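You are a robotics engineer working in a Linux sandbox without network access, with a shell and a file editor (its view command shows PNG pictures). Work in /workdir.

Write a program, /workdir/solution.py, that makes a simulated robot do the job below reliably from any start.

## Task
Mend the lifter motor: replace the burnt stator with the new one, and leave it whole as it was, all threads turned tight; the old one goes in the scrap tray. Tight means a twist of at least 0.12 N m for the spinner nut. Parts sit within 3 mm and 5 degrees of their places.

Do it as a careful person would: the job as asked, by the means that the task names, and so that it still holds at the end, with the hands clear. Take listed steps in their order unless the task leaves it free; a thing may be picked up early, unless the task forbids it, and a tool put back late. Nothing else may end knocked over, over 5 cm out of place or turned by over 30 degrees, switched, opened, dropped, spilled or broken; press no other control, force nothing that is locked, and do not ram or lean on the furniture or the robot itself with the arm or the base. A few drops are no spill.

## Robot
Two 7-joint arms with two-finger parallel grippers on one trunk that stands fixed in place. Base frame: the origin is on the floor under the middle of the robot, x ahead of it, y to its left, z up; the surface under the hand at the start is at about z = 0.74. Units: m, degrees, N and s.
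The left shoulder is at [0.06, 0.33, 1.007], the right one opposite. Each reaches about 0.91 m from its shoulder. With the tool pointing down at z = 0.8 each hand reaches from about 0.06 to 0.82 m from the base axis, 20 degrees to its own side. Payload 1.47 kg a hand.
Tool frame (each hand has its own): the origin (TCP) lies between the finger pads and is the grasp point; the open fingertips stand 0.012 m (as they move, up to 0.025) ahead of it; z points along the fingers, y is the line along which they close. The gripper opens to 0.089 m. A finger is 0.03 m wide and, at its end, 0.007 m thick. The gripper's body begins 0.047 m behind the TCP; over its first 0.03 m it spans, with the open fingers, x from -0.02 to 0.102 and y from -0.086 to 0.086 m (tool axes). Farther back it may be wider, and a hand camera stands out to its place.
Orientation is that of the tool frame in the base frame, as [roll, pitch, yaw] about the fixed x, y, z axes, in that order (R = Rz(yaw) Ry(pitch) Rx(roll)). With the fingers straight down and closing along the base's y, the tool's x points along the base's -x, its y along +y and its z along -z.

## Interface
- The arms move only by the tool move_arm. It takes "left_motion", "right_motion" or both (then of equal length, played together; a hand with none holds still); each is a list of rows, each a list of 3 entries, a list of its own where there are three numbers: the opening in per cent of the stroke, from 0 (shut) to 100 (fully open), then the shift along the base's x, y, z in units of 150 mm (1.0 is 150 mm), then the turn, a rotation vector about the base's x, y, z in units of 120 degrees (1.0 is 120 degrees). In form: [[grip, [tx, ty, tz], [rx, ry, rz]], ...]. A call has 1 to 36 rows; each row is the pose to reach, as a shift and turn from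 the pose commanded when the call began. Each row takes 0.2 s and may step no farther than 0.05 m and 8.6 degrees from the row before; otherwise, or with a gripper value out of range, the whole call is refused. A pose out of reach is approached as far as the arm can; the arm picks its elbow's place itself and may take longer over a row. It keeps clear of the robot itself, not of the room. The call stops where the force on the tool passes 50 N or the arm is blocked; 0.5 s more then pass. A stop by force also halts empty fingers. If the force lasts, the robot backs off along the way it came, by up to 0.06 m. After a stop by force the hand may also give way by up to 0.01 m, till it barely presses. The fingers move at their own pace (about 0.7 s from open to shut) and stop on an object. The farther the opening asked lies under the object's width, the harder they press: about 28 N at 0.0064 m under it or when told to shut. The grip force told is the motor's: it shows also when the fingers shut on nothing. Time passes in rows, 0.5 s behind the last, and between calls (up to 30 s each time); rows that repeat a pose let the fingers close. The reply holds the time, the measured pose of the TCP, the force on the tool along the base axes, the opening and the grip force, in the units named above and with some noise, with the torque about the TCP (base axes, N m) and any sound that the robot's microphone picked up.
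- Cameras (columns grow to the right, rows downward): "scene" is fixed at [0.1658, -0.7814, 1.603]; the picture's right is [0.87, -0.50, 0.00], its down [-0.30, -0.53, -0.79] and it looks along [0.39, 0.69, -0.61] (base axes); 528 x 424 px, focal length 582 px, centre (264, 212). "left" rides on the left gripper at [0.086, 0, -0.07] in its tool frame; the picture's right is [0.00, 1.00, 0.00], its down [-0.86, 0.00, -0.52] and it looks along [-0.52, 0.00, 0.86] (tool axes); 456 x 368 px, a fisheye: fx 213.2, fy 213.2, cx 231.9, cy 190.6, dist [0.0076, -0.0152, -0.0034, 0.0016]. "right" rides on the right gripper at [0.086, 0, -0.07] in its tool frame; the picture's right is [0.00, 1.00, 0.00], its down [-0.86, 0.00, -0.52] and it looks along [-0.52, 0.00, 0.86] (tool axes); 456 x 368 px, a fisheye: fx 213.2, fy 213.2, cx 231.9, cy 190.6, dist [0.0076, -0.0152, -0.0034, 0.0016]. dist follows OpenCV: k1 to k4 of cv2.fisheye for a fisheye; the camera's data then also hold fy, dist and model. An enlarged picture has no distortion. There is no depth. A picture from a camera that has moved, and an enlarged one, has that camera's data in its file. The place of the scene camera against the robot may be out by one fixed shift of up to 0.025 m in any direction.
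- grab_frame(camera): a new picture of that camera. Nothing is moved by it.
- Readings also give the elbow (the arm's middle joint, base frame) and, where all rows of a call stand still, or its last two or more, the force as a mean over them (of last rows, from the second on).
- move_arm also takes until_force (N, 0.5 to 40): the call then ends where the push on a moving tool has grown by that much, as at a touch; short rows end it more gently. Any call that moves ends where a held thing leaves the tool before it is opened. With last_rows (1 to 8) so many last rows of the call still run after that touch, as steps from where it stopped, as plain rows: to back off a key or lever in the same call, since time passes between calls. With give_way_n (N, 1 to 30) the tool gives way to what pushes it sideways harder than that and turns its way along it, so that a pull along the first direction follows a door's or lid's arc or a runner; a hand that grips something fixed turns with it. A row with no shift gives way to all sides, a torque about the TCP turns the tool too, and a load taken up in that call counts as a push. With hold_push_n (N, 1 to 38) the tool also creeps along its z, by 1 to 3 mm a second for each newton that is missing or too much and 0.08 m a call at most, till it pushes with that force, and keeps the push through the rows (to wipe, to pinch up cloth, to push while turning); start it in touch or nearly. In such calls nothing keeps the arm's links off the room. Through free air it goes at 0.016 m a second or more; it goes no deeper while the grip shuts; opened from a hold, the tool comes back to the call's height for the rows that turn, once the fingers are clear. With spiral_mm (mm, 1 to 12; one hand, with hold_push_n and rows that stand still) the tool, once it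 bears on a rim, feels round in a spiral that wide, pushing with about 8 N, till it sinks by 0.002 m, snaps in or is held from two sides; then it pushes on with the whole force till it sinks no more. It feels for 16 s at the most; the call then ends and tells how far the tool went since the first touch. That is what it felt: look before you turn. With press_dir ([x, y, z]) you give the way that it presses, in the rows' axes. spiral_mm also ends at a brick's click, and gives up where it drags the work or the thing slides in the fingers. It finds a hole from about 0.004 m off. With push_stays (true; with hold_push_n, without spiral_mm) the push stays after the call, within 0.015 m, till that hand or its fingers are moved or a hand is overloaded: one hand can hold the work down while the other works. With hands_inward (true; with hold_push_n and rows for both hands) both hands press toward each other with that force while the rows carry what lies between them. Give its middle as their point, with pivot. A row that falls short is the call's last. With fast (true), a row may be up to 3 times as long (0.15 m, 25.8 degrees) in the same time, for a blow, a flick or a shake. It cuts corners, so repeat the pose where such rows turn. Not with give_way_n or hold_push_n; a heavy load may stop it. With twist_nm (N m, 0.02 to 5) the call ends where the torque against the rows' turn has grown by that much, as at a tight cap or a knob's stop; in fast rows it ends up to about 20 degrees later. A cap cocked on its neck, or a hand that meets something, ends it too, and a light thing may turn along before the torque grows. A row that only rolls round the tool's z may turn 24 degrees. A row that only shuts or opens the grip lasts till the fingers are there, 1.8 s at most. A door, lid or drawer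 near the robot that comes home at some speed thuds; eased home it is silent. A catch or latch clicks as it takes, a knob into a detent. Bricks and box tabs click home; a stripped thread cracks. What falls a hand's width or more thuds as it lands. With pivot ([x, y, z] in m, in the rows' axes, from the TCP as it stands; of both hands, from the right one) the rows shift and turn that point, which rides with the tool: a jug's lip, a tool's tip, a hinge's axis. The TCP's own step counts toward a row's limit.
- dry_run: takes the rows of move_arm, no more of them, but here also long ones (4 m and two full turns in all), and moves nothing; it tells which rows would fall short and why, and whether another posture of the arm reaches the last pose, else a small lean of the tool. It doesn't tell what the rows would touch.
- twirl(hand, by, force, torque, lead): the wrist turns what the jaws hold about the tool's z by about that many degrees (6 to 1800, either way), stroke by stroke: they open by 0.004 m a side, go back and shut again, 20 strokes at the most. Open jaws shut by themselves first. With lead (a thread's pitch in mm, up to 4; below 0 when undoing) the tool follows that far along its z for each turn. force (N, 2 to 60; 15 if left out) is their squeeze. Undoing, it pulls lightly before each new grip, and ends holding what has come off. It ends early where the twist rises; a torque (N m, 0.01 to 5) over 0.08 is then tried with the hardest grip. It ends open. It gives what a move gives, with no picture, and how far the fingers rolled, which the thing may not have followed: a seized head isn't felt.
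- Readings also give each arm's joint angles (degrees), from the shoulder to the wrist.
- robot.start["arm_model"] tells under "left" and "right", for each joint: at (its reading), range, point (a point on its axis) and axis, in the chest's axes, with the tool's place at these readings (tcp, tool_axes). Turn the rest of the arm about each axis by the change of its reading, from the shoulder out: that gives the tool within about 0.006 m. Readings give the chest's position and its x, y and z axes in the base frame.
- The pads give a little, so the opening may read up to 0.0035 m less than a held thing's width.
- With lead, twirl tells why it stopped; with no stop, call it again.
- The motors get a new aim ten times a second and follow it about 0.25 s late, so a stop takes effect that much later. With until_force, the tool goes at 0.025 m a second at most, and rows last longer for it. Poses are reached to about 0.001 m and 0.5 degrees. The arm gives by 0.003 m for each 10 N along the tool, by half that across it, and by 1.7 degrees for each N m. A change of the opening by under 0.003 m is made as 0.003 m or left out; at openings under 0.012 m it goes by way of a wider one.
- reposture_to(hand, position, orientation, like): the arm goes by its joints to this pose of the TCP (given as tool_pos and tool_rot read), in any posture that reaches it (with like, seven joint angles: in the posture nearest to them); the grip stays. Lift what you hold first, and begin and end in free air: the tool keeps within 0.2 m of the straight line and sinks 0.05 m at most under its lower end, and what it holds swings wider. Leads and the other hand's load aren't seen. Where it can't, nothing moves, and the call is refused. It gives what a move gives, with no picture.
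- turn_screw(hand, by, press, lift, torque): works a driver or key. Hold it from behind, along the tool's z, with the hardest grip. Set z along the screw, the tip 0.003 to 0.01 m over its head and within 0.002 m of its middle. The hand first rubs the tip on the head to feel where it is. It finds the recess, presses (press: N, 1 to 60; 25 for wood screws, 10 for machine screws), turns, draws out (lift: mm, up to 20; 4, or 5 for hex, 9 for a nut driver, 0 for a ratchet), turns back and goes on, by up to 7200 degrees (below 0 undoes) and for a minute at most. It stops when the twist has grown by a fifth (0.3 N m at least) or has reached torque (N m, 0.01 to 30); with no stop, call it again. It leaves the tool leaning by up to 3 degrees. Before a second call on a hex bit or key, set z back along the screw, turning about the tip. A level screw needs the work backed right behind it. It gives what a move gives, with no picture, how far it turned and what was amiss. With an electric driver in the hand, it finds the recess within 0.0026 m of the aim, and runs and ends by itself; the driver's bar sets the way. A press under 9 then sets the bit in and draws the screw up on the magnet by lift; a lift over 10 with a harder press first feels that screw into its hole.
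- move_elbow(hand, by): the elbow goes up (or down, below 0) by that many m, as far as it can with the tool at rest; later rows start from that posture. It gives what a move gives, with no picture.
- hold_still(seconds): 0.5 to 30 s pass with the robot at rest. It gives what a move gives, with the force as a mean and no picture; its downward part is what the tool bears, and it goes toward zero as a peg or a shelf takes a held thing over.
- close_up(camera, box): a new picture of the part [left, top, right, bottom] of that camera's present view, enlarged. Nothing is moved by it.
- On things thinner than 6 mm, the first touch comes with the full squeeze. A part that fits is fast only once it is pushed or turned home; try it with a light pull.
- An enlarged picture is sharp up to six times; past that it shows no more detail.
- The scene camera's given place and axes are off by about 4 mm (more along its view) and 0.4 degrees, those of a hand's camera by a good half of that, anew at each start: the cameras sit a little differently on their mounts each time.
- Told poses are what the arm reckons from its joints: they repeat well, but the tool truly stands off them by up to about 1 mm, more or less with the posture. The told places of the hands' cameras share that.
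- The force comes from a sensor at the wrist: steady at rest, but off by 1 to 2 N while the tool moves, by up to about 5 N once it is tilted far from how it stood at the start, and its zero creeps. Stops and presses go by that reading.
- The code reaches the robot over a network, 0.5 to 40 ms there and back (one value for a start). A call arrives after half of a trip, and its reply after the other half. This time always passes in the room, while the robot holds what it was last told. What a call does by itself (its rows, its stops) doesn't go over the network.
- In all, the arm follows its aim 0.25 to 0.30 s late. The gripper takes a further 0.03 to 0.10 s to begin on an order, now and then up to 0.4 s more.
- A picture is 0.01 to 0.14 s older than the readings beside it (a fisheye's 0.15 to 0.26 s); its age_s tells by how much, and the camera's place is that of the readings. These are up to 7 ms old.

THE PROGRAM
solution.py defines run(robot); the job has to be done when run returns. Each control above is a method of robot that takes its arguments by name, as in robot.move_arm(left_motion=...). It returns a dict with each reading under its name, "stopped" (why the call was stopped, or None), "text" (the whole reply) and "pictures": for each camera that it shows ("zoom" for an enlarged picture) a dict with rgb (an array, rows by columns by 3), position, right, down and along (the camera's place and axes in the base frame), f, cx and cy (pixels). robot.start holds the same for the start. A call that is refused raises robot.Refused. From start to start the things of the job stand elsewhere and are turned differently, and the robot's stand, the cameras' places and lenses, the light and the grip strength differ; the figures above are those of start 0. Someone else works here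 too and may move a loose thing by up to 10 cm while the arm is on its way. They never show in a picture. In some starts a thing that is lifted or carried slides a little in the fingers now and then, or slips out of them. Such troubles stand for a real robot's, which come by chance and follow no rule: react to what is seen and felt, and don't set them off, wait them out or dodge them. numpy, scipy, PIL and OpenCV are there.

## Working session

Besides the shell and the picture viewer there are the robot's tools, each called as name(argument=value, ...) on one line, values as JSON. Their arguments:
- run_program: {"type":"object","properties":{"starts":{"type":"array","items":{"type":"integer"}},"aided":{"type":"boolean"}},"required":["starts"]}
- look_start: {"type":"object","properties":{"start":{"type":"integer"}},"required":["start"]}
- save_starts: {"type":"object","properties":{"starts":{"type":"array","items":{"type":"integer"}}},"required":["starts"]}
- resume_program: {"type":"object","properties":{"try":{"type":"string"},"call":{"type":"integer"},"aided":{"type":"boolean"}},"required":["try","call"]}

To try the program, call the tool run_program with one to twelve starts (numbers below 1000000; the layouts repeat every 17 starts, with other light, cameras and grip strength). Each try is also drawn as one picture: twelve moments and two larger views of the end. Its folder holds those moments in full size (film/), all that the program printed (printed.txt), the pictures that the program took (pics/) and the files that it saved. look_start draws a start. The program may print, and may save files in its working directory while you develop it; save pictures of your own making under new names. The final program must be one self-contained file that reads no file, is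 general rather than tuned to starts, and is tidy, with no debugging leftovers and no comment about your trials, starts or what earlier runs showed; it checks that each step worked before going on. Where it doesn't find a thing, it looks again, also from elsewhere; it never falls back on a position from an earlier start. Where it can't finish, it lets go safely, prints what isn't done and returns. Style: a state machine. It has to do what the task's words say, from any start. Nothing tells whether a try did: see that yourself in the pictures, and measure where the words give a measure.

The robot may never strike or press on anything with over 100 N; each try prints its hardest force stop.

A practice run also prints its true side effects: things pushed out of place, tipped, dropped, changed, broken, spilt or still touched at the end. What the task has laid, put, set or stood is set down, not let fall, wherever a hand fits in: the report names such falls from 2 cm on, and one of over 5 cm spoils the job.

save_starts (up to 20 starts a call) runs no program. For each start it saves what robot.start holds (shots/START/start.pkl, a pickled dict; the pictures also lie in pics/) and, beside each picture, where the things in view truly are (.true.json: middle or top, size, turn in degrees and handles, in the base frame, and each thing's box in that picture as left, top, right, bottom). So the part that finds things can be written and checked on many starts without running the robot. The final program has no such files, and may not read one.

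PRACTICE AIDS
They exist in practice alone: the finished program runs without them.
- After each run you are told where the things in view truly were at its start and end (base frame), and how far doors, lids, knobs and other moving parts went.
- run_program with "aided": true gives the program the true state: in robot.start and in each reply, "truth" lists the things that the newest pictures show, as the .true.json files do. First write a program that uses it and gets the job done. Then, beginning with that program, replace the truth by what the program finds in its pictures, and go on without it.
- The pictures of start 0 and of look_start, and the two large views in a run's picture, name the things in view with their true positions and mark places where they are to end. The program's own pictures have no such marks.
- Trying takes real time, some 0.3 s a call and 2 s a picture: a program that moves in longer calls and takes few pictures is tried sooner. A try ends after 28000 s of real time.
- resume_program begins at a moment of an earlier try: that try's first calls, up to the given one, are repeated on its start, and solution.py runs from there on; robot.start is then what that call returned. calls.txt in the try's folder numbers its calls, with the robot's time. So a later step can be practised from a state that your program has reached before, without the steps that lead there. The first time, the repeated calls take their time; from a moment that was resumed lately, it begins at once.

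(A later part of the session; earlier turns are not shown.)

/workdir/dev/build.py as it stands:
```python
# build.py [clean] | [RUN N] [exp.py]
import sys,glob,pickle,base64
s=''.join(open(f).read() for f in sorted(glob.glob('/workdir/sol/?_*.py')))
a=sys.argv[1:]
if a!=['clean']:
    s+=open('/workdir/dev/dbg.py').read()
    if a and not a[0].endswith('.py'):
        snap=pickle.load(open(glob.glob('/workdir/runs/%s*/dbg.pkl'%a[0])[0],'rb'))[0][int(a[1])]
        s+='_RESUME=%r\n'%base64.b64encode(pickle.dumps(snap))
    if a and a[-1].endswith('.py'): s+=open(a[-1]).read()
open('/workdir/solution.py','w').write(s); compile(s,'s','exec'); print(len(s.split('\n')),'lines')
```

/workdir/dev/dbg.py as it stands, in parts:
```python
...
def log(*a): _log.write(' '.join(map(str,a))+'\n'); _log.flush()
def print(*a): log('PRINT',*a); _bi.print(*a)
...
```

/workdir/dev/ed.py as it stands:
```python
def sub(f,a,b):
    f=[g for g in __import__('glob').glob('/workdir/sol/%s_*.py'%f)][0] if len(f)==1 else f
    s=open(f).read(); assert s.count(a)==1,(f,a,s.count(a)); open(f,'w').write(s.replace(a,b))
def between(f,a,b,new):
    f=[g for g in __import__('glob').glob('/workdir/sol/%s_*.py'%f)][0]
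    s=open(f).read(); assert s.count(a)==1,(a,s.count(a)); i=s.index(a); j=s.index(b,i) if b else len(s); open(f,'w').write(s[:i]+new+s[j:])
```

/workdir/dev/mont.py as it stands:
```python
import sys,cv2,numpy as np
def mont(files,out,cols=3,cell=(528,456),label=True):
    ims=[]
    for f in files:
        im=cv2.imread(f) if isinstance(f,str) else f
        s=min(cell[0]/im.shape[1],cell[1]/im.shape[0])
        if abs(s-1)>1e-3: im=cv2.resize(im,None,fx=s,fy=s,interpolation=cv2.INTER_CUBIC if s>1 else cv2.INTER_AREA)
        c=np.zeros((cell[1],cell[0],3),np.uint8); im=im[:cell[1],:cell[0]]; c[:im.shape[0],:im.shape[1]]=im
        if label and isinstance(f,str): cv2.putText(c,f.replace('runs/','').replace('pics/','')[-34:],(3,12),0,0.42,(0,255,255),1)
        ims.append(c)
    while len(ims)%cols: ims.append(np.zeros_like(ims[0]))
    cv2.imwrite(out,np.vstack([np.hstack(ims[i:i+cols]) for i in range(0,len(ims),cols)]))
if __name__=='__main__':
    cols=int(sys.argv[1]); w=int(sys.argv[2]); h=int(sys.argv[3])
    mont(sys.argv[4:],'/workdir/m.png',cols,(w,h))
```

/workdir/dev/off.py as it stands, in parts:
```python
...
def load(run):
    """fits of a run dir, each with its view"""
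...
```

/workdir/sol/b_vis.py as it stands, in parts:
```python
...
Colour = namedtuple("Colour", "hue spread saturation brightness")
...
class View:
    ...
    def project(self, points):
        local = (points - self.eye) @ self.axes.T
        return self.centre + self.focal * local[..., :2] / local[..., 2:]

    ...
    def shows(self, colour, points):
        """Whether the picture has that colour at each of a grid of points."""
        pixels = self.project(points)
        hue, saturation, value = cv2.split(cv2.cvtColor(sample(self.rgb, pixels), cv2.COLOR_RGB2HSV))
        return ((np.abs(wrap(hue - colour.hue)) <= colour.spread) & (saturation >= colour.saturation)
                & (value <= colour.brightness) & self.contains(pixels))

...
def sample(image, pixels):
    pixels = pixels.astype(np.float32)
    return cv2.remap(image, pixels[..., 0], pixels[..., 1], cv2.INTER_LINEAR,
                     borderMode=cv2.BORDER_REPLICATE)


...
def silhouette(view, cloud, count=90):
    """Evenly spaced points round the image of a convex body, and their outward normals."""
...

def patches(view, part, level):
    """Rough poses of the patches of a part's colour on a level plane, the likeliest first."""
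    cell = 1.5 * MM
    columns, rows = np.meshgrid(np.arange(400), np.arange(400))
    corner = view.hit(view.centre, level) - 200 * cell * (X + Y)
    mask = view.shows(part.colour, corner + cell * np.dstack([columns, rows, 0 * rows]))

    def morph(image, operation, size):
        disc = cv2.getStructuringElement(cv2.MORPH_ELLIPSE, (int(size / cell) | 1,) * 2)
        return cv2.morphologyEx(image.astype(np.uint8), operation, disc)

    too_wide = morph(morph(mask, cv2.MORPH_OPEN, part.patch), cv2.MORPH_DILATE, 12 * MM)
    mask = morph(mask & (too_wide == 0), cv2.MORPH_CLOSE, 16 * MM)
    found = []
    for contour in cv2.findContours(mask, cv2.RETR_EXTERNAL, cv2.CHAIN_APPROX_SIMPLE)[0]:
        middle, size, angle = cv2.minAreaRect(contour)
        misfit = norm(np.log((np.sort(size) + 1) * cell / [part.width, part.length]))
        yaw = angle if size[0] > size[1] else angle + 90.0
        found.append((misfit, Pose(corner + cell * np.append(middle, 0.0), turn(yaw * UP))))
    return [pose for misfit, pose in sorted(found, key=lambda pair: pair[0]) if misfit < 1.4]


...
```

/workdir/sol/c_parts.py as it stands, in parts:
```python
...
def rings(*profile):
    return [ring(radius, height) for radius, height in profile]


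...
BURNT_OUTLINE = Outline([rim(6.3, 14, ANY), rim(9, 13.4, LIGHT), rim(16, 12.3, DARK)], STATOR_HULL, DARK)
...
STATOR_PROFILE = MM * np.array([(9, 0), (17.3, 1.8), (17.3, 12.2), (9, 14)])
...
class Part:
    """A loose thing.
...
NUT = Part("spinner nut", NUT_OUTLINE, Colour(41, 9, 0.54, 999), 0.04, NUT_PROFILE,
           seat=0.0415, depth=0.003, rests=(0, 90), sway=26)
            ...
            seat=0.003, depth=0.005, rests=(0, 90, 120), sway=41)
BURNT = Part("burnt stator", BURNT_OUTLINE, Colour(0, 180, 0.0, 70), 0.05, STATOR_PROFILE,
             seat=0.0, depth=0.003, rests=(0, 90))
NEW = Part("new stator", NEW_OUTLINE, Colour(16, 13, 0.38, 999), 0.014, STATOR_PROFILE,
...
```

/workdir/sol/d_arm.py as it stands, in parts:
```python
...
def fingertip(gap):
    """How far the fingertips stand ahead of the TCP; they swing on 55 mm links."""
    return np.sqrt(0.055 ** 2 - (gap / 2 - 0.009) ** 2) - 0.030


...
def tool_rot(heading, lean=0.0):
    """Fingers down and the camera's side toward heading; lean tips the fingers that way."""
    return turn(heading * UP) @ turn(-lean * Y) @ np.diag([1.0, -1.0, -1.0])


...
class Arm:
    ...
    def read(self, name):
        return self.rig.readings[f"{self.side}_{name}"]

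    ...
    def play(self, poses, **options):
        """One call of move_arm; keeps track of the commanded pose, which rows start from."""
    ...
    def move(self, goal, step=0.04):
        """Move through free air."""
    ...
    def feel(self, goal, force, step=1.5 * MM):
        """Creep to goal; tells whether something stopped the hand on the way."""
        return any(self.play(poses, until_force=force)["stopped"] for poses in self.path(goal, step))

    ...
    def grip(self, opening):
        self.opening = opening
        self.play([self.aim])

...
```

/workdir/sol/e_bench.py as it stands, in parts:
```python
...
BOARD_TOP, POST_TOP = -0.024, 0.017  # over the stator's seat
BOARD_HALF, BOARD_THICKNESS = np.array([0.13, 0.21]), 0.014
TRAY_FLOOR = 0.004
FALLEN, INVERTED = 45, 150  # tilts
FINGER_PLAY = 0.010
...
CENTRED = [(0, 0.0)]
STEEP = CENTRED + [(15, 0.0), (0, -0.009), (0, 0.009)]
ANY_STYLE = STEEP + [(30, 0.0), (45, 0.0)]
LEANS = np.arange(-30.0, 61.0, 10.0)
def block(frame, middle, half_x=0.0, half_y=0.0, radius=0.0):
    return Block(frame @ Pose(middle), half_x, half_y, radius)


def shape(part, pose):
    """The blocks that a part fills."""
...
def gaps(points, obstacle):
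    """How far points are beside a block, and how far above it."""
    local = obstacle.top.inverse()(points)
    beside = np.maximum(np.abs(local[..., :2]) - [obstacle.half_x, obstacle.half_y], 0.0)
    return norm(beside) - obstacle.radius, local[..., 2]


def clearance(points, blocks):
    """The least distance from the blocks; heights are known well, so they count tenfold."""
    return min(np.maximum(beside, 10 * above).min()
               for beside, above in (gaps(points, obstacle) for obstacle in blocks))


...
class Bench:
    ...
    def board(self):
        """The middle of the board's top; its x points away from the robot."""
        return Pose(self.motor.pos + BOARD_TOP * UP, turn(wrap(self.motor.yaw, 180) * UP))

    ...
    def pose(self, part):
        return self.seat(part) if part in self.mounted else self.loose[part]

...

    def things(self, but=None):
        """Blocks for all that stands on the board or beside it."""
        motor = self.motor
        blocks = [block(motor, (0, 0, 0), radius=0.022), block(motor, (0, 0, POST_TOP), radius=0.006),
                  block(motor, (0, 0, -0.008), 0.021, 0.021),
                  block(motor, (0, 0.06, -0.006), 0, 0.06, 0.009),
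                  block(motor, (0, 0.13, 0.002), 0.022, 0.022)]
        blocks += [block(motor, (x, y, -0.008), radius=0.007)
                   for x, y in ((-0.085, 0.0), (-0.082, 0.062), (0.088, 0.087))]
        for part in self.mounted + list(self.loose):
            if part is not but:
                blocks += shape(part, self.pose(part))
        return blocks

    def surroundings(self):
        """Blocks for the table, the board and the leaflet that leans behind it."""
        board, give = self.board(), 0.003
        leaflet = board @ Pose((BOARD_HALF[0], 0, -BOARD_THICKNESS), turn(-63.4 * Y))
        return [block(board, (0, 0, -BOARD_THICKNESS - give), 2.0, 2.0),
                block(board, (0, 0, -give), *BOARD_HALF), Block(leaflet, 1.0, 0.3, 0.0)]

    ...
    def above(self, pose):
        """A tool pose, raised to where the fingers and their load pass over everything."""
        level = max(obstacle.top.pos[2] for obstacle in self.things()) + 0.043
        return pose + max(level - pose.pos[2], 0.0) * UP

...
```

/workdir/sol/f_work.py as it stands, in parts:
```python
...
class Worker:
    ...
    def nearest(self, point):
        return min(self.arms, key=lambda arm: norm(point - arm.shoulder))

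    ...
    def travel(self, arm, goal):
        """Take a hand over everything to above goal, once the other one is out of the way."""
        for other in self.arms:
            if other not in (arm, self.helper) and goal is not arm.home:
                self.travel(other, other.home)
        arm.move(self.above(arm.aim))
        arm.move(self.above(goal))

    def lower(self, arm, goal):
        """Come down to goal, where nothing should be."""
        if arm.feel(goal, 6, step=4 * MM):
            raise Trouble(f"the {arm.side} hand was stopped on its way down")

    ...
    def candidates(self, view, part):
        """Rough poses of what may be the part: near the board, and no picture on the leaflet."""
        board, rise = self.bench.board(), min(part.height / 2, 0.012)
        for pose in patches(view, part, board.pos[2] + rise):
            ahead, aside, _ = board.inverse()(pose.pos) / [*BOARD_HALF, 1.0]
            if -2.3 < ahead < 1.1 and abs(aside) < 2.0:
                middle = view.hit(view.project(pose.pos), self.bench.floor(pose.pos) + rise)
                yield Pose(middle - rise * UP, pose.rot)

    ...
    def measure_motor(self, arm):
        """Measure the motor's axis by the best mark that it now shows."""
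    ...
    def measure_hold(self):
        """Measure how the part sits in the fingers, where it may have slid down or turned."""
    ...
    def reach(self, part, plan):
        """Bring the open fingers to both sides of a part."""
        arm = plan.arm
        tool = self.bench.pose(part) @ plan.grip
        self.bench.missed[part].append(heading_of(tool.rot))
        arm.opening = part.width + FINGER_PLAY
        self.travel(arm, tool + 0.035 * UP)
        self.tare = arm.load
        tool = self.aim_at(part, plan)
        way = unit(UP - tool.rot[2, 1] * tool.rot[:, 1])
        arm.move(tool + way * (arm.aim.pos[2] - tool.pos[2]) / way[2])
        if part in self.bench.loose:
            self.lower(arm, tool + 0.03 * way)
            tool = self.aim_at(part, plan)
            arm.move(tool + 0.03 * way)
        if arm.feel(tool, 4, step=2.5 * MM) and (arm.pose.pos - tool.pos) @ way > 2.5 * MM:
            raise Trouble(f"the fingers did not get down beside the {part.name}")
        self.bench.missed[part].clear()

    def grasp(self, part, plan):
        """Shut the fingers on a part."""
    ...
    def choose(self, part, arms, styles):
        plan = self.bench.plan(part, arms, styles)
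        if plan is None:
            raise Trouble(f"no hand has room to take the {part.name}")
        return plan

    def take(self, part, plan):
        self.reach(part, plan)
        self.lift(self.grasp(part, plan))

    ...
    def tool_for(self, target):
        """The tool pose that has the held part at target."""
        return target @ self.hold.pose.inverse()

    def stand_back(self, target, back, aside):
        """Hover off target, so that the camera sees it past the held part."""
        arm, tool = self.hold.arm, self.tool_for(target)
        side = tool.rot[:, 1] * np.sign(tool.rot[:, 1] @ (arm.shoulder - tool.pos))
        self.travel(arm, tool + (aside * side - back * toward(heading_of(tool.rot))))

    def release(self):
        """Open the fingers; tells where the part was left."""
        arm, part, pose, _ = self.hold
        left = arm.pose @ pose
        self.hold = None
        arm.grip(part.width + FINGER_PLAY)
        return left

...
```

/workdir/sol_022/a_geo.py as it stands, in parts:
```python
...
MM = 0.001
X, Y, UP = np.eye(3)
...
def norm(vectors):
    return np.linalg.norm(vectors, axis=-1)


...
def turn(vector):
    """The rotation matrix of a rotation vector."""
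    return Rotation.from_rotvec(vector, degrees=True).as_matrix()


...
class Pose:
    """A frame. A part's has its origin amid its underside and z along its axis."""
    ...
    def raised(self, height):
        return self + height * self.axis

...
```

```bash
cd /workdir; grep -E "twirl|feel<lift|grip<grasp|SEAT spinner" runs/029_start113/log.txt | sed -n 8,56p | cut -c1-230; python dev/mont.py 4 340 340 runs/029_start116/fit_342.jpg runs/029_start116/fit_345.jpg runs/029_start117/fit_400.jpg runs/029_start117/fit_403.jpg
```

```text
  54 feel<lift<lift L 6 [0.6403, 0.1802, 0.8666] [179.8, 0.1, 164.8] J7 168.1 E1.23 F [-0.09, -0.28, -0.41] g 0.0197 {'until_force': 8}  
  62 SEAT spinner nut True mounted 0.89 rise 6.7 yaw -0.0 true [0.825, 0.85]
  66 SEAT spinner nut True mounted 0.94 rise 6.3 yaw -0.0 true [0.825, 0.85]
  68 twirl<unscrew<_EXPERIMENT L 0 [0.6391, 0.182, 0.8574] [-179.7, 0.9, 163.4] J7 162.9 E1.22 F [0.12, -0.32, -0.16] g 0.03 {'by': -900, 'force': 30, 'lead': -1.0}  ['fingers rolled: -900.0', 'strokes: 7']
  69 grip<grasp<unscrew L 4 [0.6391, 0.1817, 0.8575] [-179.6, 0.9, 163.4] J7 162.9 E1.22 F [0.02, -0.93, -0.02] g 0.02   
  70 feel<lift<lift L 6 [0.6396, 0.1812, 0.8643] [-179.6, 0.8, 163.4] J7 163.1 E1.22 F [-0.14, -0.27, -2.0] g 0.02 {'until_force': 8}  
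  78 SEAT spinner nut True mounted 0.86 rise 5.7 yaw -0.0 true [0.825, 0.85]
  82 SEAT spinner nut True mounted 0.94 rise 6.7 yaw -0.0 true [0.825, 0.85]
  84 twirl<unscrew<_EXPERIMENT L 0 [0.6406, 0.1805, 0.8568] [-179.6, 0.3, 163.2] J7 161.8 E1.22 F [0.29, -0.36, -0.22] g 0.03 {'by': -900, 'force': 30, 'lead': -1.0}  ['fingers rolled: -900.0', 'strokes: 7']
  85 grip<grasp<unscrew L 4 [0.6406, 0.1804, 0.8568] [-179.6, 0.3, 163.2] J7 161.8 E1.22 F [0.25, -0.44, -0.1] g 0.02   
  86 feel<lift<lift L 6 [0.6408, 0.1808, 0.8641] [-179.6, 0.2, 163.2] J7 162.0 E1.22 F [-0.22, -0.1, -2.18] g 0.02 {'until_force': 8}  
  94 SEAT spinner nut True mounted 0.87 rise 6.7 yaw -0.0 true [0.825, 0.85]
  98 SEAT spinner nut True mounted 0.91 rise 6.6 yaw -0.0 true [0.825, 0.85]
  100 twirl<unscrew<_EXPERIMENT L 0 [0.64, 0.1803, 0.8573] [-179.5, -0.1, 163.9] J7 162.1 E1.21 F [0.47, -0.28, -0.38] g 0.03 {'by': -900, 'force': 30, 'lead': -1.0}  ['fingers rolled: -900.0', 'strokes: 7']
  101 grip<grasp<unscrew L 4 [0.64, 0.1804, 0.8573] [-179.4, -0.1, 163.9] J7 162.0 E1.21 F [0.55, 0.05, -0.15] g 0.02   
  102 feel<lift<lift L 6 [0.6401, 0.1804, 0.8654] [-179.4, -0.1, 163.9] J7 162.3 E1.22 F [0.46, -0.25, -2.13] g 0.02 {'until_force': 8}  
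  110 SEAT spinner nut True mounted 0.85 rise 6.7 yaw -0.0 true [0.825, 0.85]
  114 SEAT spinner nut True mounted 0.92 rise 6.4 yaw -0.0 true [0.825, 0.85]
  117 twirl<unscrew<_EXPERIMENT L 0 [0.6385, 0.1816, 0.8589] [-179.9, -0.1, 162.9] J7 161.4 E1.22 F [0.75, -0.18, -0.54] g 0.0308 {'by': -900, 'force': 30, 'lead': -1.0}  ['fingers rolled: -900.0', 'strokes: 7']
  118 grip<grasp<unscrew L 4 [0.6385, 0.1814, 0.8589] [-179.9, 0.0, 162.9] J7 161.4 E1.22 F [0.62, -0.57, -0.3] g 0.02   
  119 feel<lift<lift L 6 [0.639, 0.1818, 0.8666] [-179.8, -0.1, 162.9] J7 161.6 E1.22 F [0.24, -0.32, -2.25] g 0.02 {'until_force': 8}  
  127 SEAT spinner nut True mounted 0.87 rise 6.4 yaw -0.0 true [0.825, 0.85]
  131 SEAT spinner nut True mounted 0.89 rise 6.4 yaw -0.0 true [0.825, 0.85]
  134 twirl<unscrew<_EXPERIMENT L 0 [0.6393, 0.1817, 0.8576] [-179.6, -0.1, 162.9] J7 161.1 E1.22 F [0.95, -0.33, -0.53] g 0.03 {'by': -900, 'force': 30, 'lead': -1.0}  ['fingers rolled: -900.0', 'strokes: 7']
  135 grip<grasp<unscrew L 4 [0.6392, 0.1814, 0.8577] [-179.6, -0.1, 162.9] J7 161.1 E1.22 F [0.88, -0.57, -0.15] g 0.02   
  136 feel<lift<lift L 6 [0.6394, 0.1817, 0.8652] [-179.6, -0.1, 162.9] J7 161.3 E1.22 F [0.79, -0.16, -2.15] g 0.02 {'until_force': 8}  
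  144 SEAT spinner nut True mounted 0.86 rise 6.6 yaw -0.0 true [0.825, 0.85]
  148 SEAT spinner nut True mounted 0.92 rise 6.1 yaw -0.0 true [0.825, 0.85]
  151 twirl<unscrew<_EXPERIMENT L 0 [0.6405, 0.1803, 0.857] [179.8, -0.2, 163.6] J7 162.1 E1.21 F [0.92, -0.15, -0.59] g 0.03 {'by': -900, 'force': 30, 'lead': -1.0}  ['fingers rolled: -900.0', 'strokes: 7']
  152 grip<grasp<unscrew L 4 [0.6405, 0.1804, 0.857] [179.8, -0.2, 163.6] J7 162.1 E1.21 F [0.98, 0.0, -0.38] g 0.02   
  153 feel<lift<lift L 6 [0.6408, 0.1804, 0.8644] [179.9, -0.2, 163.6] J7 162.3 E1.22 F [0.67, -0.2, -2.32] g 0.02 {'until_force': 8}  
  161 SEAT spinner nut True mounted 0.86 rise 6.1 yaw -0.0 true [0.825, 0.85]
  165 SEAT spinner nut True mounted 0.93 rise 6.7 yaw -0.0 true [0.825, 0.85]
  168 twirl<unscrew<_EXPERIMENT L 0 [0.6401, 0.1805, 0.8571] [-180.0, 0.3, 163.2] J7 161.5 E1.22 F [0.83, -0.28, -0.64] g 0.0308 {'by': -900, 'force': 30, 'lead': -1.0}  ['fingers rolled: -900.0', 'strokes: 7']
  169 grip<grasp<unscrew L 4 [0.6401, 0.1805, 0.8571] [-180.0, 0.3, 163.2] J7 161.5 E1.22 F [0.81, -0.24, -0.54] g 0.02   
  170 feel<lift<lift L 6 [0.6401, 0.1807, 0.8653] [-180.0, 0.3, 163.2] J7 161.7 E1.22 F [0.87, -0.27, -0.25] g 0.02 {'until_force': 8}  
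  184 grip<grasp<take L 4 [0.6395, 0.1812, 0.8384] [179.9, 0.1, -15.0] J7 -12.7 E1.22 F [0.86, -0.11, -0.29] g 0.0213   
  185 feel<lift<lift L 6 [0.6394, 0.1812, 0.8454] [179.9, 0.1, -15.0] J7 -12.4 E1.22 F [0.84, -0.23, -0.33] g 0.0213 {'until_force': 8}  
  199 grip<grasp<take L 4 [0.6396, 0.1806, 0.8293] [179.9, 0.1, -91.2] J7 -93.0 E1.21 F [1.03, 0.17, -0.15] g 0.0181   
  200 feel<lift<lift L 6 [0.6396, 0.181, 0.8376] [179.9, 0.1, -91.2] J7 -92.7 E1.21 F [0.81, -0.09, -0.36] g 0.0181 {'until_force': 8}  
  220 grip<grasp<pull_off R 4 [0.6325, 0.1745, 0.8129] [179.8, -45.1, 45.1] J7 20.2 E1.15 F [-1.24, -0.44, 0.62] g 0.0421   
  222 feel<lift<lift R 6 [0.6332, 0.1744, 0.8343] [-179.9, -45.0, 44.9] J7 19.2 E1.16 F [0.14, 0.34, -0.9] g 0.0421 {'until_force': 8}  
  244 grip<grasp<pull_off R 4 [0.6338, 0.1754, 0.8138] [-179.6, -45.0, 37.6] J7 47.0 E1.15 F [-0.36, 0.12, 0.45] g 0.0421   
  246 feel<lift<lift R 6 [0.634, 0.1751, 0.8356] [-179.6, -45.0, 37.6] J7 44.8 E1.16 F [0.21, 0.21, -0.85] g 0.0421 {'until_force': 8}  
  265 grip<grasp<take R 4 [0.6387, 0.1781, 0.8075] [-179.9, -15.1, 45.9] J7 -1.3 E1.08 F [0.26, 0.26, -0.27] g 0.0335   
  266 feel<lift<lift R 6 [0.6387, 0.1785, 0.8154] [-179.9, -15.1, 45.9] J7 -1.3 E1.09 F [0.05, -0.31, -0.77] g 0.0335 {'until_force': 8}  
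  280 grip<grasp<take R 4 [0.637, 0.1787, 0.8078] [-179.8, -15.0, 43.0] J7 2.6 E1.09 F [0.31, 0.2, -0.56] g 0.0335   
  281 feel<lift<lift R 6 [0.6377, 0.1787, 0.8152] [-179.8, -15.0, 43.0] J7 2.5 E1.09 F [0.37, -0.01, -1.24] g 0.0335 {'until_force': 8}  
  301 grip<grasp<take L 4 [0.715, 0.1647, 0.7807] [179.9, -0.4, -53.3] J7 -52.7 E1.13 F [1.01, -0.41, -0.29] g 0.0348   
```

View /workdir/m.png

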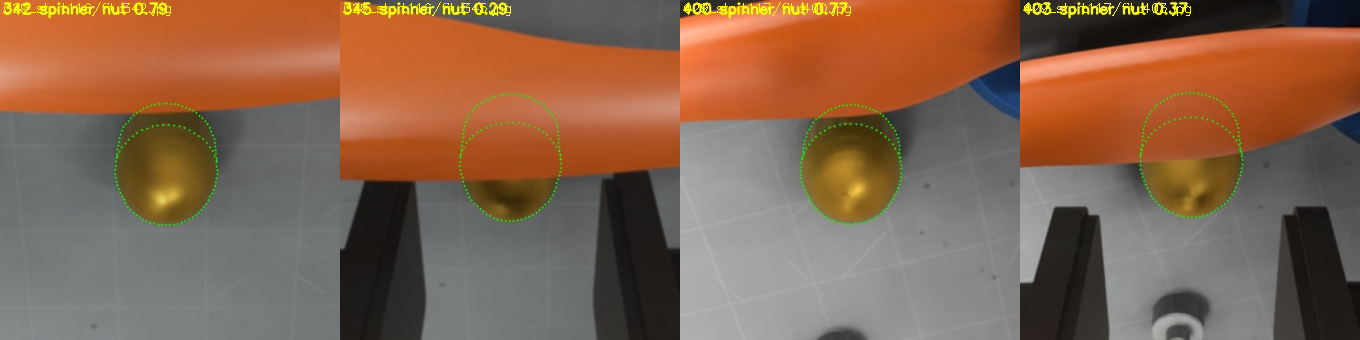

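```bash
cd /workdir; cat > dev/ev3.py <<'E'
exec(open('dev/off.py').read())
import sys
rows=[]
for d in sorted(glob.glob('runs/02[3-9]_*')):
    try: fits=load(d)
    except Exception as e: continue
    seen=set()
    for f in fits:
        if f['name']!='burnt stator' or f['by'] not in('<genexpr>','sight') or f['sup']<0.5: continue
        t=f['truth'].get('burnt stator'); P=f['P']; v=f['view']
        err=norm(P.raised(0.007).pos-t['centre']) if t else -1
        key=(tuple(np.round(P.pos,2)))
        if key in seen: continue
        seen.add(key)
        mid=P.raised(0.007).pos; b=silhouette(v,P(np.concatenate(rings(*BURNT.profile))))[0]
        val=sample(v.rgb,v.project(np.linspace(mid+0*b,b,11)[5:10])).max(axis=2)
        out=sample(v.rgb,v.project(np.linspace(mid+0*b,mid+1.5*(b-mid),16)[12:])).max(axis=2)
        print(f['run'],f['n'],'%.2f'%f['sup'],'tilt %3.0f'%P.tilt,'err %4.0f'%(err/MM),np.percentile(val,[20,40,60,80]).round(),'out',np.percentile(out,[20,50]).round())
E
python dev/ev3.py
```

```text
027_start111 158 0.89 tilt   2 err    0 [40. 52. 61. 69.] out [104. 166.]
029_start111 162 0.52 tilt  91 err  203 [136. 140. 141. 148.] out [141. 147.]
029_start111 197 0.66 tilt  19 err  277 [ 77. 116. 155. 223.] out [145. 171.]
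029_start111 222 0.53 tilt  93 err   19 [ 63.  77.  87. 107.] out [ 91. 125.]
029_start111 271 0.67 tilt  19 err  277 [ 76. 112. 149. 223.] out [146. 168.]
029_start111 386 0.51 tilt  89 err  203 [137. 142. 143. 148.] out [142. 148.]
029_start111 404 0.58 tilt  37 err    6 [59. 72. 80. 87.] out [ 66. 122.]
029_start111 758 0.52 tilt  93 err  204 [137. 138. 139. 143.] out [137. 146.]
029_start111 834 0.52 tilt  87 err  204 [143. 144. 146. 149.] out [144. 151.]
029_start111 892 0.60 tilt  89 err   19 [ 60.  74.  86. 104.] out [ 91. 120.]
029_start119 165 0.87 tilt   0 err    1 [ 54.  78.  94. 108.] out [174. 183.]
029_start119 243 0.51 tilt  89 err  299 [165. 169. 172. 176.] out [161. 179.]
029_start119 679 0.52 tilt  90 err  299 [165. 169. 172. 176.] out [161. 178.]
029_start119 899 0.52 tilt  96 err  295 [131. 151. 166. 177.] out [134. 158.]
```

```bash
cd /workdir; cat > /tmp/e.py <<'E'
exec(open('dev/ed.py').read())
sub('c','''BURNT = Part("burnt stator", BURNT_OUTLINE, Colour(0, 180, 0.0, 70), 0.05, STATOR_PROFILE,
             seat=0.0, depth=0.003, rests=(0, 90))''','''BURNT = Part("burnt stator", BURNT_OUTLINE, Colour(0, 180, 0.0, 88), 0.05, STATOR_PROFILE,
             seat=0.0, depth=0.003, rests=(0, 90), cover=(0.3, 1.0), clarity=0.7)''')
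sub('b','''def patches(view, part, level):
    """Rough poses of the patches of a part's colour on a level plane, the likeliest first."""''','''def patches(view, part, level, ignore=None):
    """Rough poses of the patches of a part's colour on a level plane, the likeliest first."""''')
sub('b','''    mask = view.shows(part.colour, corner + cell * np.dstack([columns, rows, 0 * rows]))
''','''    points = corner + cell * np.dstack([columns, rows, 0 * rows])
    mask = view.shows(part.colour, points)
    if ignore:
        mask &= ~ignore(points)
''')
between('e','''    def things(self, but=None):''','''    def surroundings(self):''','''    def boom(self):
        """Blocks for the boom, with the motor's foot at one end and its clamp at the other."""
        motor = self.motor
        return [block(motor, (0, 0, 0), radius=0.022), block(motor, (0, 0, POST_TOP), radius=0.006),
                block(motor, (0, 0, -0.008), 0.021, 0.021), block(motor, (0, 0.06, -0.006), 0, 0.06, 0.009),
                block(motor, (0, 0.13, 0.002), 0.022, 0.022)]

    def on_boom(self, points):
        return np.any([gaps(points, obstacle)[0] < 0.004 for obstacle in self.boom()], axis=0)

    def things(self, but=None):
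        """Blocks for all that stands on the board or beside it."""
        blocks = self.boom() + [block(self.motor, (x, y, -0.008), radius=0.007) for x, y in STUDS]
        for part in self.mounted + list(self.loose):
            if part is not but:
                blocks += shape(part, self.pose(part))
        return blocks

    def in_view(self, part, eye):
        """Whether nothing stands between an eye and a loose part."""
        ray = np.linspace(self.loose[part].raised(part.height).pos, eye, 30)
        return clearance(ray, self.things(but=part)) > part.width / 2

''')
sub('e','''TRAY_FLOOR = 0.004
''','''STUDS = ((-0.085, 0.0), (-0.082, 0.062), (0.088, 0.087))  # they stand on the board, about the seat
TRAY_FLOOR = 0.004
''')
sub('e','''ANY_STYLE = STEEP + [(30, 0.0), (45, 0.0)]''','''ANY_STYLE = STEEP + [(30, 0.0), (45, 0.0), (0, -0.012), (0, 0.012)]''')
sub('f','''        for pose in patches(view, part, board.pos[2] + rise):''','''        for pose in patches(view, part, board.pos[2] + rise, self.bench.on_boom if part is BURNT else None):''')
sub('f','''        if part in self.bench.loose:
            self.lower(arm, tool + 0.03 * way)''','''        if part in self.bench.loose and self.bench.in_view(part, tool(arm.mount.pos) + 0.03 * way):
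            self.lower(arm, tool + 0.03 * way)''')
E
python /tmp/e.py; grep -n "STEEP" sol/*.py
cat > dev/exp_nut.py <<'E'
def _EXPERIMENT(j):
    for ang,rise in ((0,0),(0,0),(60,0.002),(60,0.002),(120,0.003),(120,0.003),(120,0.003),(20,0.002),(20,0.002),(120,0.0),(120,0.0)):
        plan=j.choose(NUT,j.arms,CENTRED); j.reach(NUT,plan); arm=plan.arm
        j.grasp(NUT,plan); z=arm.aim
        if ang: arm.move(Pose(z.pos+rise*UP,turn(ang*UP)@z.rot))
        a=arm.load-j.tare
        arm.feel(arm.aim+0.008*UP,8,step=4*MM)
        log('RESULT',ang,rise,'load',round(a,2),round(arm.load-j.tare,2))
        if arm.load-j.tare<1.2:
            arm.move(j.above(arm.aim)); 
            if ang: arm.move(Pose(arm.aim.pos,z.rot))
        else: arm.feel(arm.aim+-0.03*UP,4)
        arm.grip(0.03); arm.move(j.above(arm.aim))
E
python dev/build.py 029_start113 62 dev/exp_nut.py
```

```text
sol/e_bench.py:19:STEEP = CENTRED + [(15, 0.0), (0, -0.009), (0, 0.009)]
sol/e_bench.py:20:ANY_STYLE = STEEP + [(30, 0.0), (45, 0.0), (0, -0.012), (0, 0.012)]
1811 lines
```

resume_program(try="029_start113", call=62, aided=true)

```text
start 113: the program ran to its end; ended at 444 s after 114 calls; force stops 0; side effects: none; picture: runs/030_start113/film.png
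truly, at the start (base frame, m): new stator middle [0.715, 0.163, 0.761], turned -23.0 degrees; lifter propeller middle [0.64, 0.18, 0.808], turned -90.0 degrees; propeller washer middle [0.64, 0.18, 0.816], turned -90.0 degrees; motor bell middle [0.64, 0.18, 0.804], turned -90.0 degrees; spinner nut middle [0.64, 0.18, 0.832], turned -90.0 degrees; scrap tray top [0.677, -0.037, 0.756], turned 179.0 degrees; motor boom middle [0.64, 0.246, 0.774], turned -90.0 degrees; motor repair board middle [0.64, 0.18, 0.755], turned -90.0 degrees; scrap tray middle [0.677, -0.04, 0.763], turned 179.0 degrees
truly, at the end (base frame, m): new stator middle [0.715, 0.163, 0.761], turned -23.0 degrees; lifter propeller middle [0.64, 0.178, 0.81], turned -90.0 degrees; propeller washer middle [0.64, 0.178, 0.818], turned -90.0 degrees; motor bell middle [0.64, 0.177, 0.806], turned -90.0 degrees; spinner nut middle [0.64, 0.177, 0.84], turned -88.0 degrees; burnt stator middle [0.64, 0.178, 0.787], turned -89.0 degrees; scrap tray top [0.677, -0.039, 0.755], turned 180.0 degrees; motor boom middle [0.64, 0.243, 0.776], turned -90.0 degrees; motor repair board middle [0.64, 0.18, 0.755], turned -90.0 degrees; orange crew t-shirt middle [0.398, -0.4, 0.77], its own corners (two of the hem, then the upper outer ends) [[0.321, -0.379, 0.742], [0.387, -0.429, 0.745], [0.386, -0.486, 0.741], [0.343, -0.311, 0.741]], the middle of its top edge [0.497, -0.425, 0.749], 18% lying open; scrap tray middle [0.677, -0.041, 0.763], turned 180.0 degrees; motor repair leaflet middle [0.896, 0.202, 0.873], turned -93.0 degrees
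```

```bash
cd /workdir; grep -E "RESULT|SEAT|PRINT" runs/030_start113/log.txt | cut -c1-200
```

```text
  66 SEAT spinner nut True mounted 0.94 rise 6.3 yaw -0.0 true [0.825, 0.85]
RESULT 0 0 load -0.02 1.77
  74 SEAT spinner nut True mounted 0.92 rise 6.3 yaw -0.0 true [0.825, 0.85]
RESULT 0 0 load -0.1 2.07
  82 SEAT spinner nut True mounted 0.93 rise 6.2 yaw -0.0 true [0.825, 0.85]
RESULT 60 0.002 load 2.05 2.08
  93 SEAT spinner nut True mounted 0.92 rise 6.4 yaw -0.0 true [0.825, 0.85]
RESULT 60 0.002 load 1.97 2.35
  104 SEAT spinner nut True mounted 0.92 rise 6.1 yaw -0.0 true [0.827, 0.852]
RESULT 120 0.003 load 1.43 1.77
  115 SEAT spinner nut True mounted 0.93 rise 6.5 yaw -0.0 true [0.827, 0.852]
RESULT 120 0.003 load 1.32 2.08
  126 SEAT spinner nut True mounted 0.93 rise 6.2 yaw -0.0 true [0.825, 0.85]
RESULT 120 0.003 load 1.45 1.73
  137 SEAT spinner nut True mounted 0.95 rise 6.4 yaw -0.0 true [0.825, 0.85]
RESULT 20 0.002 load 0.99 0.34
  148 SEAT spinner nut True mounted 0.97 rise 6.4 yaw -0.0 true [0.825, 0.85]
RESULT 20 0.002 load 2.26 1.9
  158 SEAT spinner nut True mounted 0.95 rise 6.5 yaw -0.0 true [0.827, 0.852]
RESULT 120 0.0 load -0.17 1.03
  168 SEAT spinner nut True mounted 0.97 rise 6.0 yaw -0.0 true [0.827, 0.852]
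RESULT 120 0.0 load 0.07 1.8
```

```bash
cd /workdir; cat > dev/exp_nut.py <<'E'
def _EXPERIMENT(j):
    bench=j.bench
    helper = j.nearest(bench.motor(Y)); puller = next(arm for arm in j.arms if arm is not helper)
    rot = turn(-30 * bench.motor.rot[:, 0]) @ tool_rot(bench.board().yaw)
    press = Pose((0, 0.115, 0.006), bench.motor.rot.T @ rot).raised(-fingertip(0.0))
    helper.opening = 0.0
    j.travel(helper, bench.motor @ press)
    helper.feel(bench.motor @ press + -0.012 * UP, 4)
    helper.play([helper.aim + -0.009 * UP]); j.helper=helper
    for ang,rise in ((0,0),(0,0),(60,0.002),(120,0.002),(20,0.002),(0,0)):
        plan=j.choose(NUT,[puller],CENTRED); j.reach(NUT,plan); arm=plan.arm
        j.grasp(NUT,plan); z=arm.aim
        if ang: arm.move(Pose(z.pos+rise*UP,turn(ang*UP)@z.rot))
        L=[round(arm.load-j.tare,2)]
        for k in range(7):
            arm.play([arm.aim+0.001*UP]); L.append(round(arm.load-j.tare,2))
        log('RESULT',ang,rise,'load',np.array(L))
        if arm.load-j.tare<1.2:
            arm.move(j.above(arm.aim)); 
            if ang: arm.move(Pose(arm.aim.pos,z.rot))
        else: arm.feel(arm.aim+-0.03*UP,4)
        arm.grip(0.03); arm.move(j.above(arm.aim))
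E
python dev/build.py 029_start113 62 dev/exp_nut.py
```

```text
1820 lines
```

resume_program(try="029_start113", call=62, aided=true)

```text
start 113: the program ran to its end; ended at 255 s after 6 calls; force stops 0; side effects: mt boom is still touched; picture: runs/031_start113/film.png
truly, at the start (base frame, m): new stator middle [0.715, 0.163, 0.761], turned -23.0 degrees; lifter propeller middle [0.64, 0.18, 0.808], turned -90.0 degrees; propeller washer middle [0.64, 0.18, 0.816], turned -90.0 degrees; motor bell middle [0.64, 0.18, 0.804], turned -90.0 degrees; spinner nut middle [0.64, 0.18, 0.832], turned -90.0 degrees; scrap tray top [0.677, -0.037, 0.756], turned 179.0 degrees; motor boom middle [0.64, 0.246, 0.774], turned -90.0 degrees; motor repair board middle [0.64, 0.18, 0.755], turned -90.0 degrees; scrap tray middle [0.677, -0.04, 0.763], turned 179.0 degrees
truly, at the end (base frame, m): new stator middle [0.715, 0.163, 0.761], turned -23.0 degrees; lifter propeller middle [0.64, 0.181, 0.807], turned -90.0 degrees; propeller washer middle [0.64, 0.181, 0.815], turned -90.0 degrees; motor bell middle [0.64, 0.18, 0.803], turned -90.0 degrees; spinner nut middle [0.64, 0.18, 0.837], turned 37.0 degrees; burnt stator middle [0.64, 0.18, 0.784], turned -90.0 degrees; scrap tray top [0.677, -0.038, 0.755], turned 179.0 degrees; motor boom middle [0.64, 0.246, 0.774], turned -90.0 degrees; motor repair board middle [0.64, 0.18, 0.755], turned -90.0 degrees; orange crew t-shirt middle [0.398, -0.4, 0.77], its own corners (two of the hem, then the upper outer ends) [[0.321, -0.379, 0.742], [0.387, -0.429, 0.745], [0.386, -0.486, 0.741], [0.343, -0.311, 0.741]], the middle of its top edge [0.497, -0.425, 0.749], 18% lying open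; motor repair leaflet middle [0.896, 0.202, 0.873], turned -93.0 degrees; scrap tray middle [0.677, -0.041, 0.763], turned 179.0 degrees
Traceback (most recent call last):
  File "solution.py", line 1792, in run
    try: _EXPERIMENT(j) if _EXPERIMENT else j.run()
         ~~~~~~~~~~~^^^
  File "solution.py", line 1808, in _EXPERIMENT
    plan=j.choose(NUT,[puller],CENTRED); j.reach(NUT,plan); arm=plan.arm
  File "solution.py", line 1311, in choose
    raise Trouble(f"no hand has room to take the {part.name}")
<run_path>.Trouble: no hand has room to take the spinner nut
```

```bash
cd /workdir; grep -E "RESULT|SEAT|PRINT|heard" runs/031_start113/log.txt | cut -c1-200; grep -E "twirl" runs/027_start113/log.txt | cut -c1-250 | head -12;  grep -E "twirl.*-900" runs/025*/log.txt | cut -c1-60,150-330
```

```text
PRINT Traceback (most recent call last):
  38 twirl<unscrew<_EXPERIMENT L 0 [0.6395, 0.1804, 0.8507] [-180.0, 0.5, 165.6] J7 166.7 E1.22 F [-0.17, -0.01, -0.17] g 0.0297 {'by': -1080, 'force': 30, 'torque': 0.6}  ['fingers rolled: -1080.0', 'strokes: 7']
  46 twirl<unscrew<_EXPERIMENT L 0 [0.6397, 0.1807, 0.854] [-179.6, 0.3, 138.7] J7 143.3 E1.23 F [0.09, -0.32, 0.02] g 0.0297 {'by': np.float64(-872.6962156240475), 'force': 30, 'torque': 0.6}  ['fingers rolled: -873.0', 'strokes: 6']
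  53 twirl<unscrew<_EXPERIMENT L 0 [0.6393, 0.1811, 0.8588] [-179.7, 0.1, 164.9] J7 167.7 E1.22 F [0.0, -0.3, -0.2] g 0.0197 {'by': -900, 'force': 30, 'lead': -1.0} STOP it has come off its thread and is still held ['fingers rolled: -360.0', 'strokes
  69 twirl<unscrew<_EXPERIMENT L 0 [0.6392, 0.1819, 0.8582] [-180.0, 0.0, 163.4] J7 163.2 E1.22 F [0.08, -0.26, -0.24] g 0.03 {'by': -900, 'force': 30, 'lead': -1.0}  ['fingers rolled: -900.0', 'strokes: 7']
  77 twirl<unscrew<_EXPERIMENT L 0 [0.6393, 0.1809, 0.8564] [-179.8, -0.3, 163.6] J7 166.3 E1.22 F [0.26, 0.02, -0.25] g 0.03 {'by': -900, 'force': 30, 'lead': -1.0}  ['fingers rolled: -900.0', 'strokes: 7']
  84 twirl<unscrew<_EXPERIMENT L 0 [0.6406, 0.1813, 0.8563] [-179.6, 0.6, 163.8] J7 166.9 E1.23 F [0.41, -0.22, -0.27] g 0.03 {'by': -900, 'force': 30, 'lead': -1.0}  ['fingers rolled: -900.0', 'strokes: 7']
  92 twirl<unscrew<_EXPERIMENT L 0 [0.639, 0.1822, 0.856] [179.9, 0.0, 163.9] J7 167.6 E1.23 F [0.48, -0.24, -0.45] g 0.03 {'by': -900, 'force': 30, 'lead': -1.0}  ['fingers rolled: -900.0', 'strokes: 7']
  99 twirl<unscrew<_EXPERIMENT L 0 [0.6393, 0.1822, 0.8567] [-179.4, -0.1, 163.6] J7 166.7 E1.23 F [0.99, -0.22, -0.36] g 0.0308 {'by': -900, 'force': 30, 'lead': -1.0}  ['fingers rolled: -900.0', 'strokes: 7']
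  106 twirl<unscrew<_EXPERIMENT L 0 [0.6391, 0.1819, 0.8582] [-180.0, -0.5, 163.9] J7 167.6 E1.22 F [0.97, -0.1, -0.47] g 0.0308 {'by': -900, 'force': 30, 'lead': -1.0}  ['fingers rolled: -900.0', 'strokes: 7']
  115 twirl<unscrew<_EXPERIMENT L 0 [0.6399, 0.1809, 0.8571] [179.9, 0.4, 163.3] J7 163.3 E1.22 F [0.95, -0.24, -0.56] g 0.03 {'by': -900, 'force': 30, 'lead': -1.0}  ['fingers rolled: -900.0', 'strokes: 7']
  123 twirl<unscrew<_EXPERIMENT L 0 [0.6397, 0.1817, 0.8577] [-179.8, 0.2, 163.4] J7 166.0 E1.22 F [0.87, -0.31, -0.78] g 0.0308 {'by': -900, 'force': 30, 'lead': -1.0}  ['fingers rolled: -900.0', 'strokes: 7']
  131 twirl<unscrew<_EXPERIMENT L 0 [0.6403, 0.1819, 0.8575] [-179.4, -0.1, 163.3] J7 166.3 E1.22 F [0.77, -0.26, -0.31] g 0.0308 {'by': -900, 'force': 30, 'lead': -1.0}  ['fingers rolled: -900.0', 'strokes: 7']
runs/025_start102/log.txt:  56 twirl<unscrew<_run_code L 0 [00, 'force': 30, 'lead': -1.0} STOP it has come off its thread and is still held ['fingers rolled: -170.0', 'strokes: 2']
runs/025_start103/log.txt:  53 twirl<unscrew<_run_code L 0 [-900, 'force': 30, 'lead': -1.0} STOP it has come off its thread and is still held ['fingers rolled: -350.0', 'strokes: 3']
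runs/025_start104/log.txt:  63 twirl<unscrew<_run_code L 0 [00, 'force': 30, 'lead': -1.0} STOP it has come off its thread and is still held ['fingers rolled: -160.0', 'strokes: 2']
runs/025_start105/log.txt:  55 twirl<unscrew<_run_code L 0 [900, 'force': 30, 'lead': -1.0} STOP it has come off its thread and is still held ['fingers rolled: -340.0', 'strokes: 3']
runs/025_start106/log.txt:  57 twirl<unscrew<_run_code L 0 [-900, 'force': 30, 'lead': -1.0} STOP it has come off its thread and is still held ['fingers rolled: -170.0', 'strokes: 2']
runs/025_start107/log.txt:  45 twirl<unscrew<_run_code L 0 [np.float64(-900.7587989718551), 'force': 30, 'torque': 0.6}  ['fingers rolled: -901.0', 'strokes: 7']
runs/025_start107/log.txt:  51 twirl<unscrew<_run_code L 0 [-900, 'force': 30, 'lead': -1.0} STOP it has come off its thread and is still held ['fingers rolled: -340.0', 'strokes: 3']
runs/025_start108/log.txt:  52 twirl<unscrew<_run_code L 0 [900, 'force': 30, 'lead': -1.0} STOP it has come off its thread and is still held ['fingers rolled: -350.0', 'strokes: 3']
runs/025_start109/log.txt:  53 twirl<unscrew<_run_code L 0 [0, 'force': 30, 'lead': -1.0} STOP it has come off its thread and is still held ['fingers rolled: -520.0', 'strokes: 4']
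runs/025_start110/log.txt:  50 twirl<unscrew<_run_code L 0 [900, 'force': 30, 'lead': -1.0} STOP it has come off its thread and is still held ['fingers rolled: -360.0', 'strokes: 3']
runs/025_start111/log.txt:  77 twirl<unscrew<_run_code L 0 [ -900, 'force': 30, 'lead': -1.0} STOP it has come off its thread and is still held ['fingers rolled: -320.0', 'strokes: 3']
```

```bash
cd /workdir; grep "STATE" runs/024_start0/log.txt | head -4; cat > dev/exp_nut.py <<'E'
def _EXPERIMENT(j):
    bench=j.bench
    helper = j.nearest(bench.motor(Y)); puller = next(arm for arm in j.arms if arm is not helper)
    bench.slackness=0.006
    plan=bench.plan(NUT,j.arms,CENTRED,bench.seat(NUT),15); j.take(NUT,plan); arm=plan.arm; bench.yaws[NUT]+=plan.turn
    j.stand_back(bench.seat(NUT),0.02,0.04); j.measure_motor(arm); j.measure_hold()
    arm.move(j.above(j.tool_for(bench.seat(NUT)))); arm.move(j.tool_for(bench.seat(NUT))+0.03*UP); j.release(); bench.mounted.append(NUT)
    rot = turn(-30 * bench.motor.rot[:, 0]) @ tool_rot(bench.board().yaw)
    press = Pose((0, 0.125, 0.003), bench.motor.rot.T @ rot).raised(-fingertip(0.0))
    helper.opening = 0.0
    j.travel(helper, bench.motor @ press)
    helper.feel(bench.motor @ press + -0.012 * UP, 4)
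    helper.play([helper.aim + -0.009 * UP]); j.helper=helper
    for ang,rise in ((0,0),(0,0),(60,0.002),(120,0.002),(20,0.002),(0,0)):
        plan=j.choose(NUT,[puller],CENTRED); j.reach(NUT,plan); arm=plan.arm
        j.grasp(NUT,plan); z=arm.aim
        if ang: arm.move(Pose(z.pos+rise*UP,turn(ang*UP)@z.rot))
        L=[round(arm.load-j.tare,2)]
        for k in range(7):
            arm.play([arm.aim+0.001*UP]); L.append(round(arm.load-j.tare,2))
        log('RESULT',ang,rise,'load',np.array(L))
        if arm.load-j.tare<1.2:
            arm.move(j.above(arm.aim)); 
            if ang: arm.move(Pose(arm.aim.pos,z.rot))
        else: arm.feel(arm.aim+-0.03*UP,4)
        arm.grip(0.03); arm.move(j.above(arm.aim))
E
n=$(grep "STATE.*LIFT_OFF washer" runs/024_start0/log.txt | head -1 | cut -d' ' -f2); echo $n; python dev/build.py 024_start0 $n dev/exp_nut.py
```

```text
STATE 0 SURVEY bell t 0.0
STATE 33 UNSCREW spinner nut t 50.7
STATE 66 LIFT_OFF washer t 250.0
STATE 81 LIFT_OFF propeller t 280.8
66
1824 lines
```

resume_program(try="024_start0", call=66, aided=true)

```text
start 0: the program ran to its end; ended at 438 s after 111 calls; force stops 0; side effects: mt boom is still touched; picture: runs/032_start0/film.png
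truly, at the start (base frame, m): new stator middle [0.596, -0.175, 0.761], turned 148.0 degrees; lifter propeller middle [0.64, 0.03, 0.808], turned -90.0 degrees; propeller washer middle [0.64, 0.03, 0.816], turned -90.0 degrees; motor bell middle [0.64, 0.03, 0.804], turned -90.0 degrees; spinner nut middle [0.64, 0.03, 0.832], turned -90.0 degrees; scrap tray top [0.704, -0.086, 0.758], turned 122.0 degrees; motor boom middle [0.64, 0.096, 0.774], turned -90.0 degrees; motor repair board middle [0.64, 0.03, 0.755], turned -90.0 degrees
truly, at the end (base frame, m): new stator middle [0.597, -0.175, 0.761], turned 148.0 degrees; lifter propeller middle [0.642, 0.03, 0.808], turned -90.0 degrees; propeller washer middle [0.642, 0.03, 0.816], turned -90.0 degrees; motor bell middle [0.642, 0.03, 0.804], turned -90.0 degrees; spinner nut middle [0.642, 0.03, 0.837], turned 161.0 degrees; burnt stator middle [0.642, 0.03, 0.784], turned -90.0 degrees; scrap tray top [0.705, -0.086, 0.758], turned 122.0 degrees; motor boom middle [0.642, 0.095, 0.774], turned -90.0 degrees; motor repair board middle [0.641, 0.03, 0.755], turned -90.0 degrees; scrap tray middle [0.705, -0.086, 0.766], turned 122.0 degrees; motor repair leaflet middle [0.884, 0.064, 0.873], turned -90.0 degrees; wire reel middle [0.965, 0.38, 0.761], turned -171.0 degrees
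```

```bash
cd /workdir; grep -E "RESULT|SEAT|PRINT|heard" runs/032_start0/log.txt | cut -c1-200
```

```text
  90 SEAT spinner nut True mounted 0.92 rise 6.5 yaw 105.0 true [0.825, 0.85]
RESULT 0 0 load [ 0.05  0.06  0.12  0.09  0.06 -0.09 -0.16  0.05]
  104 SEAT spinner nut True mounted 0.97 rise 6.3 yaw 105.0 true [0.825, 0.85]
RESULT 0 0 load [-0.38 -0.03  1.95  0.21  0.21  0.21  0.18  0.12]
  118 SEAT spinner nut True mounted 0.95 rise 6.3 yaw 105.0 true [0.825, 0.85]
RESULT 60 0.002 load [1.09 0.04 0.28 0.27 0.39 0.17 0.1  0.15]
  133 SEAT spinner nut True mounted 0.92 rise 6.1 yaw 105.0 true [0.825, 0.85]
RESULT 120 0.002 load [0.96 0.23 0.28 0.18 0.27 0.23 0.11 0.22]
  149 SEAT spinner nut True mounted 0.95 rise 6.3 yaw 105.0 true [0.825, 0.85]
RESULT 20 0.002 load [0.77 0.05 0.13 0.17 0.25 0.3  0.24 0.23]
  165 SEAT spinner nut True mounted 0.95 rise 6.2 yaw 105.0 true [0.825, 0.85]
RESULT 0 0 load [-0.33  0.1   1.93  0.08  0.22  0.15  0.26  0.25]
```

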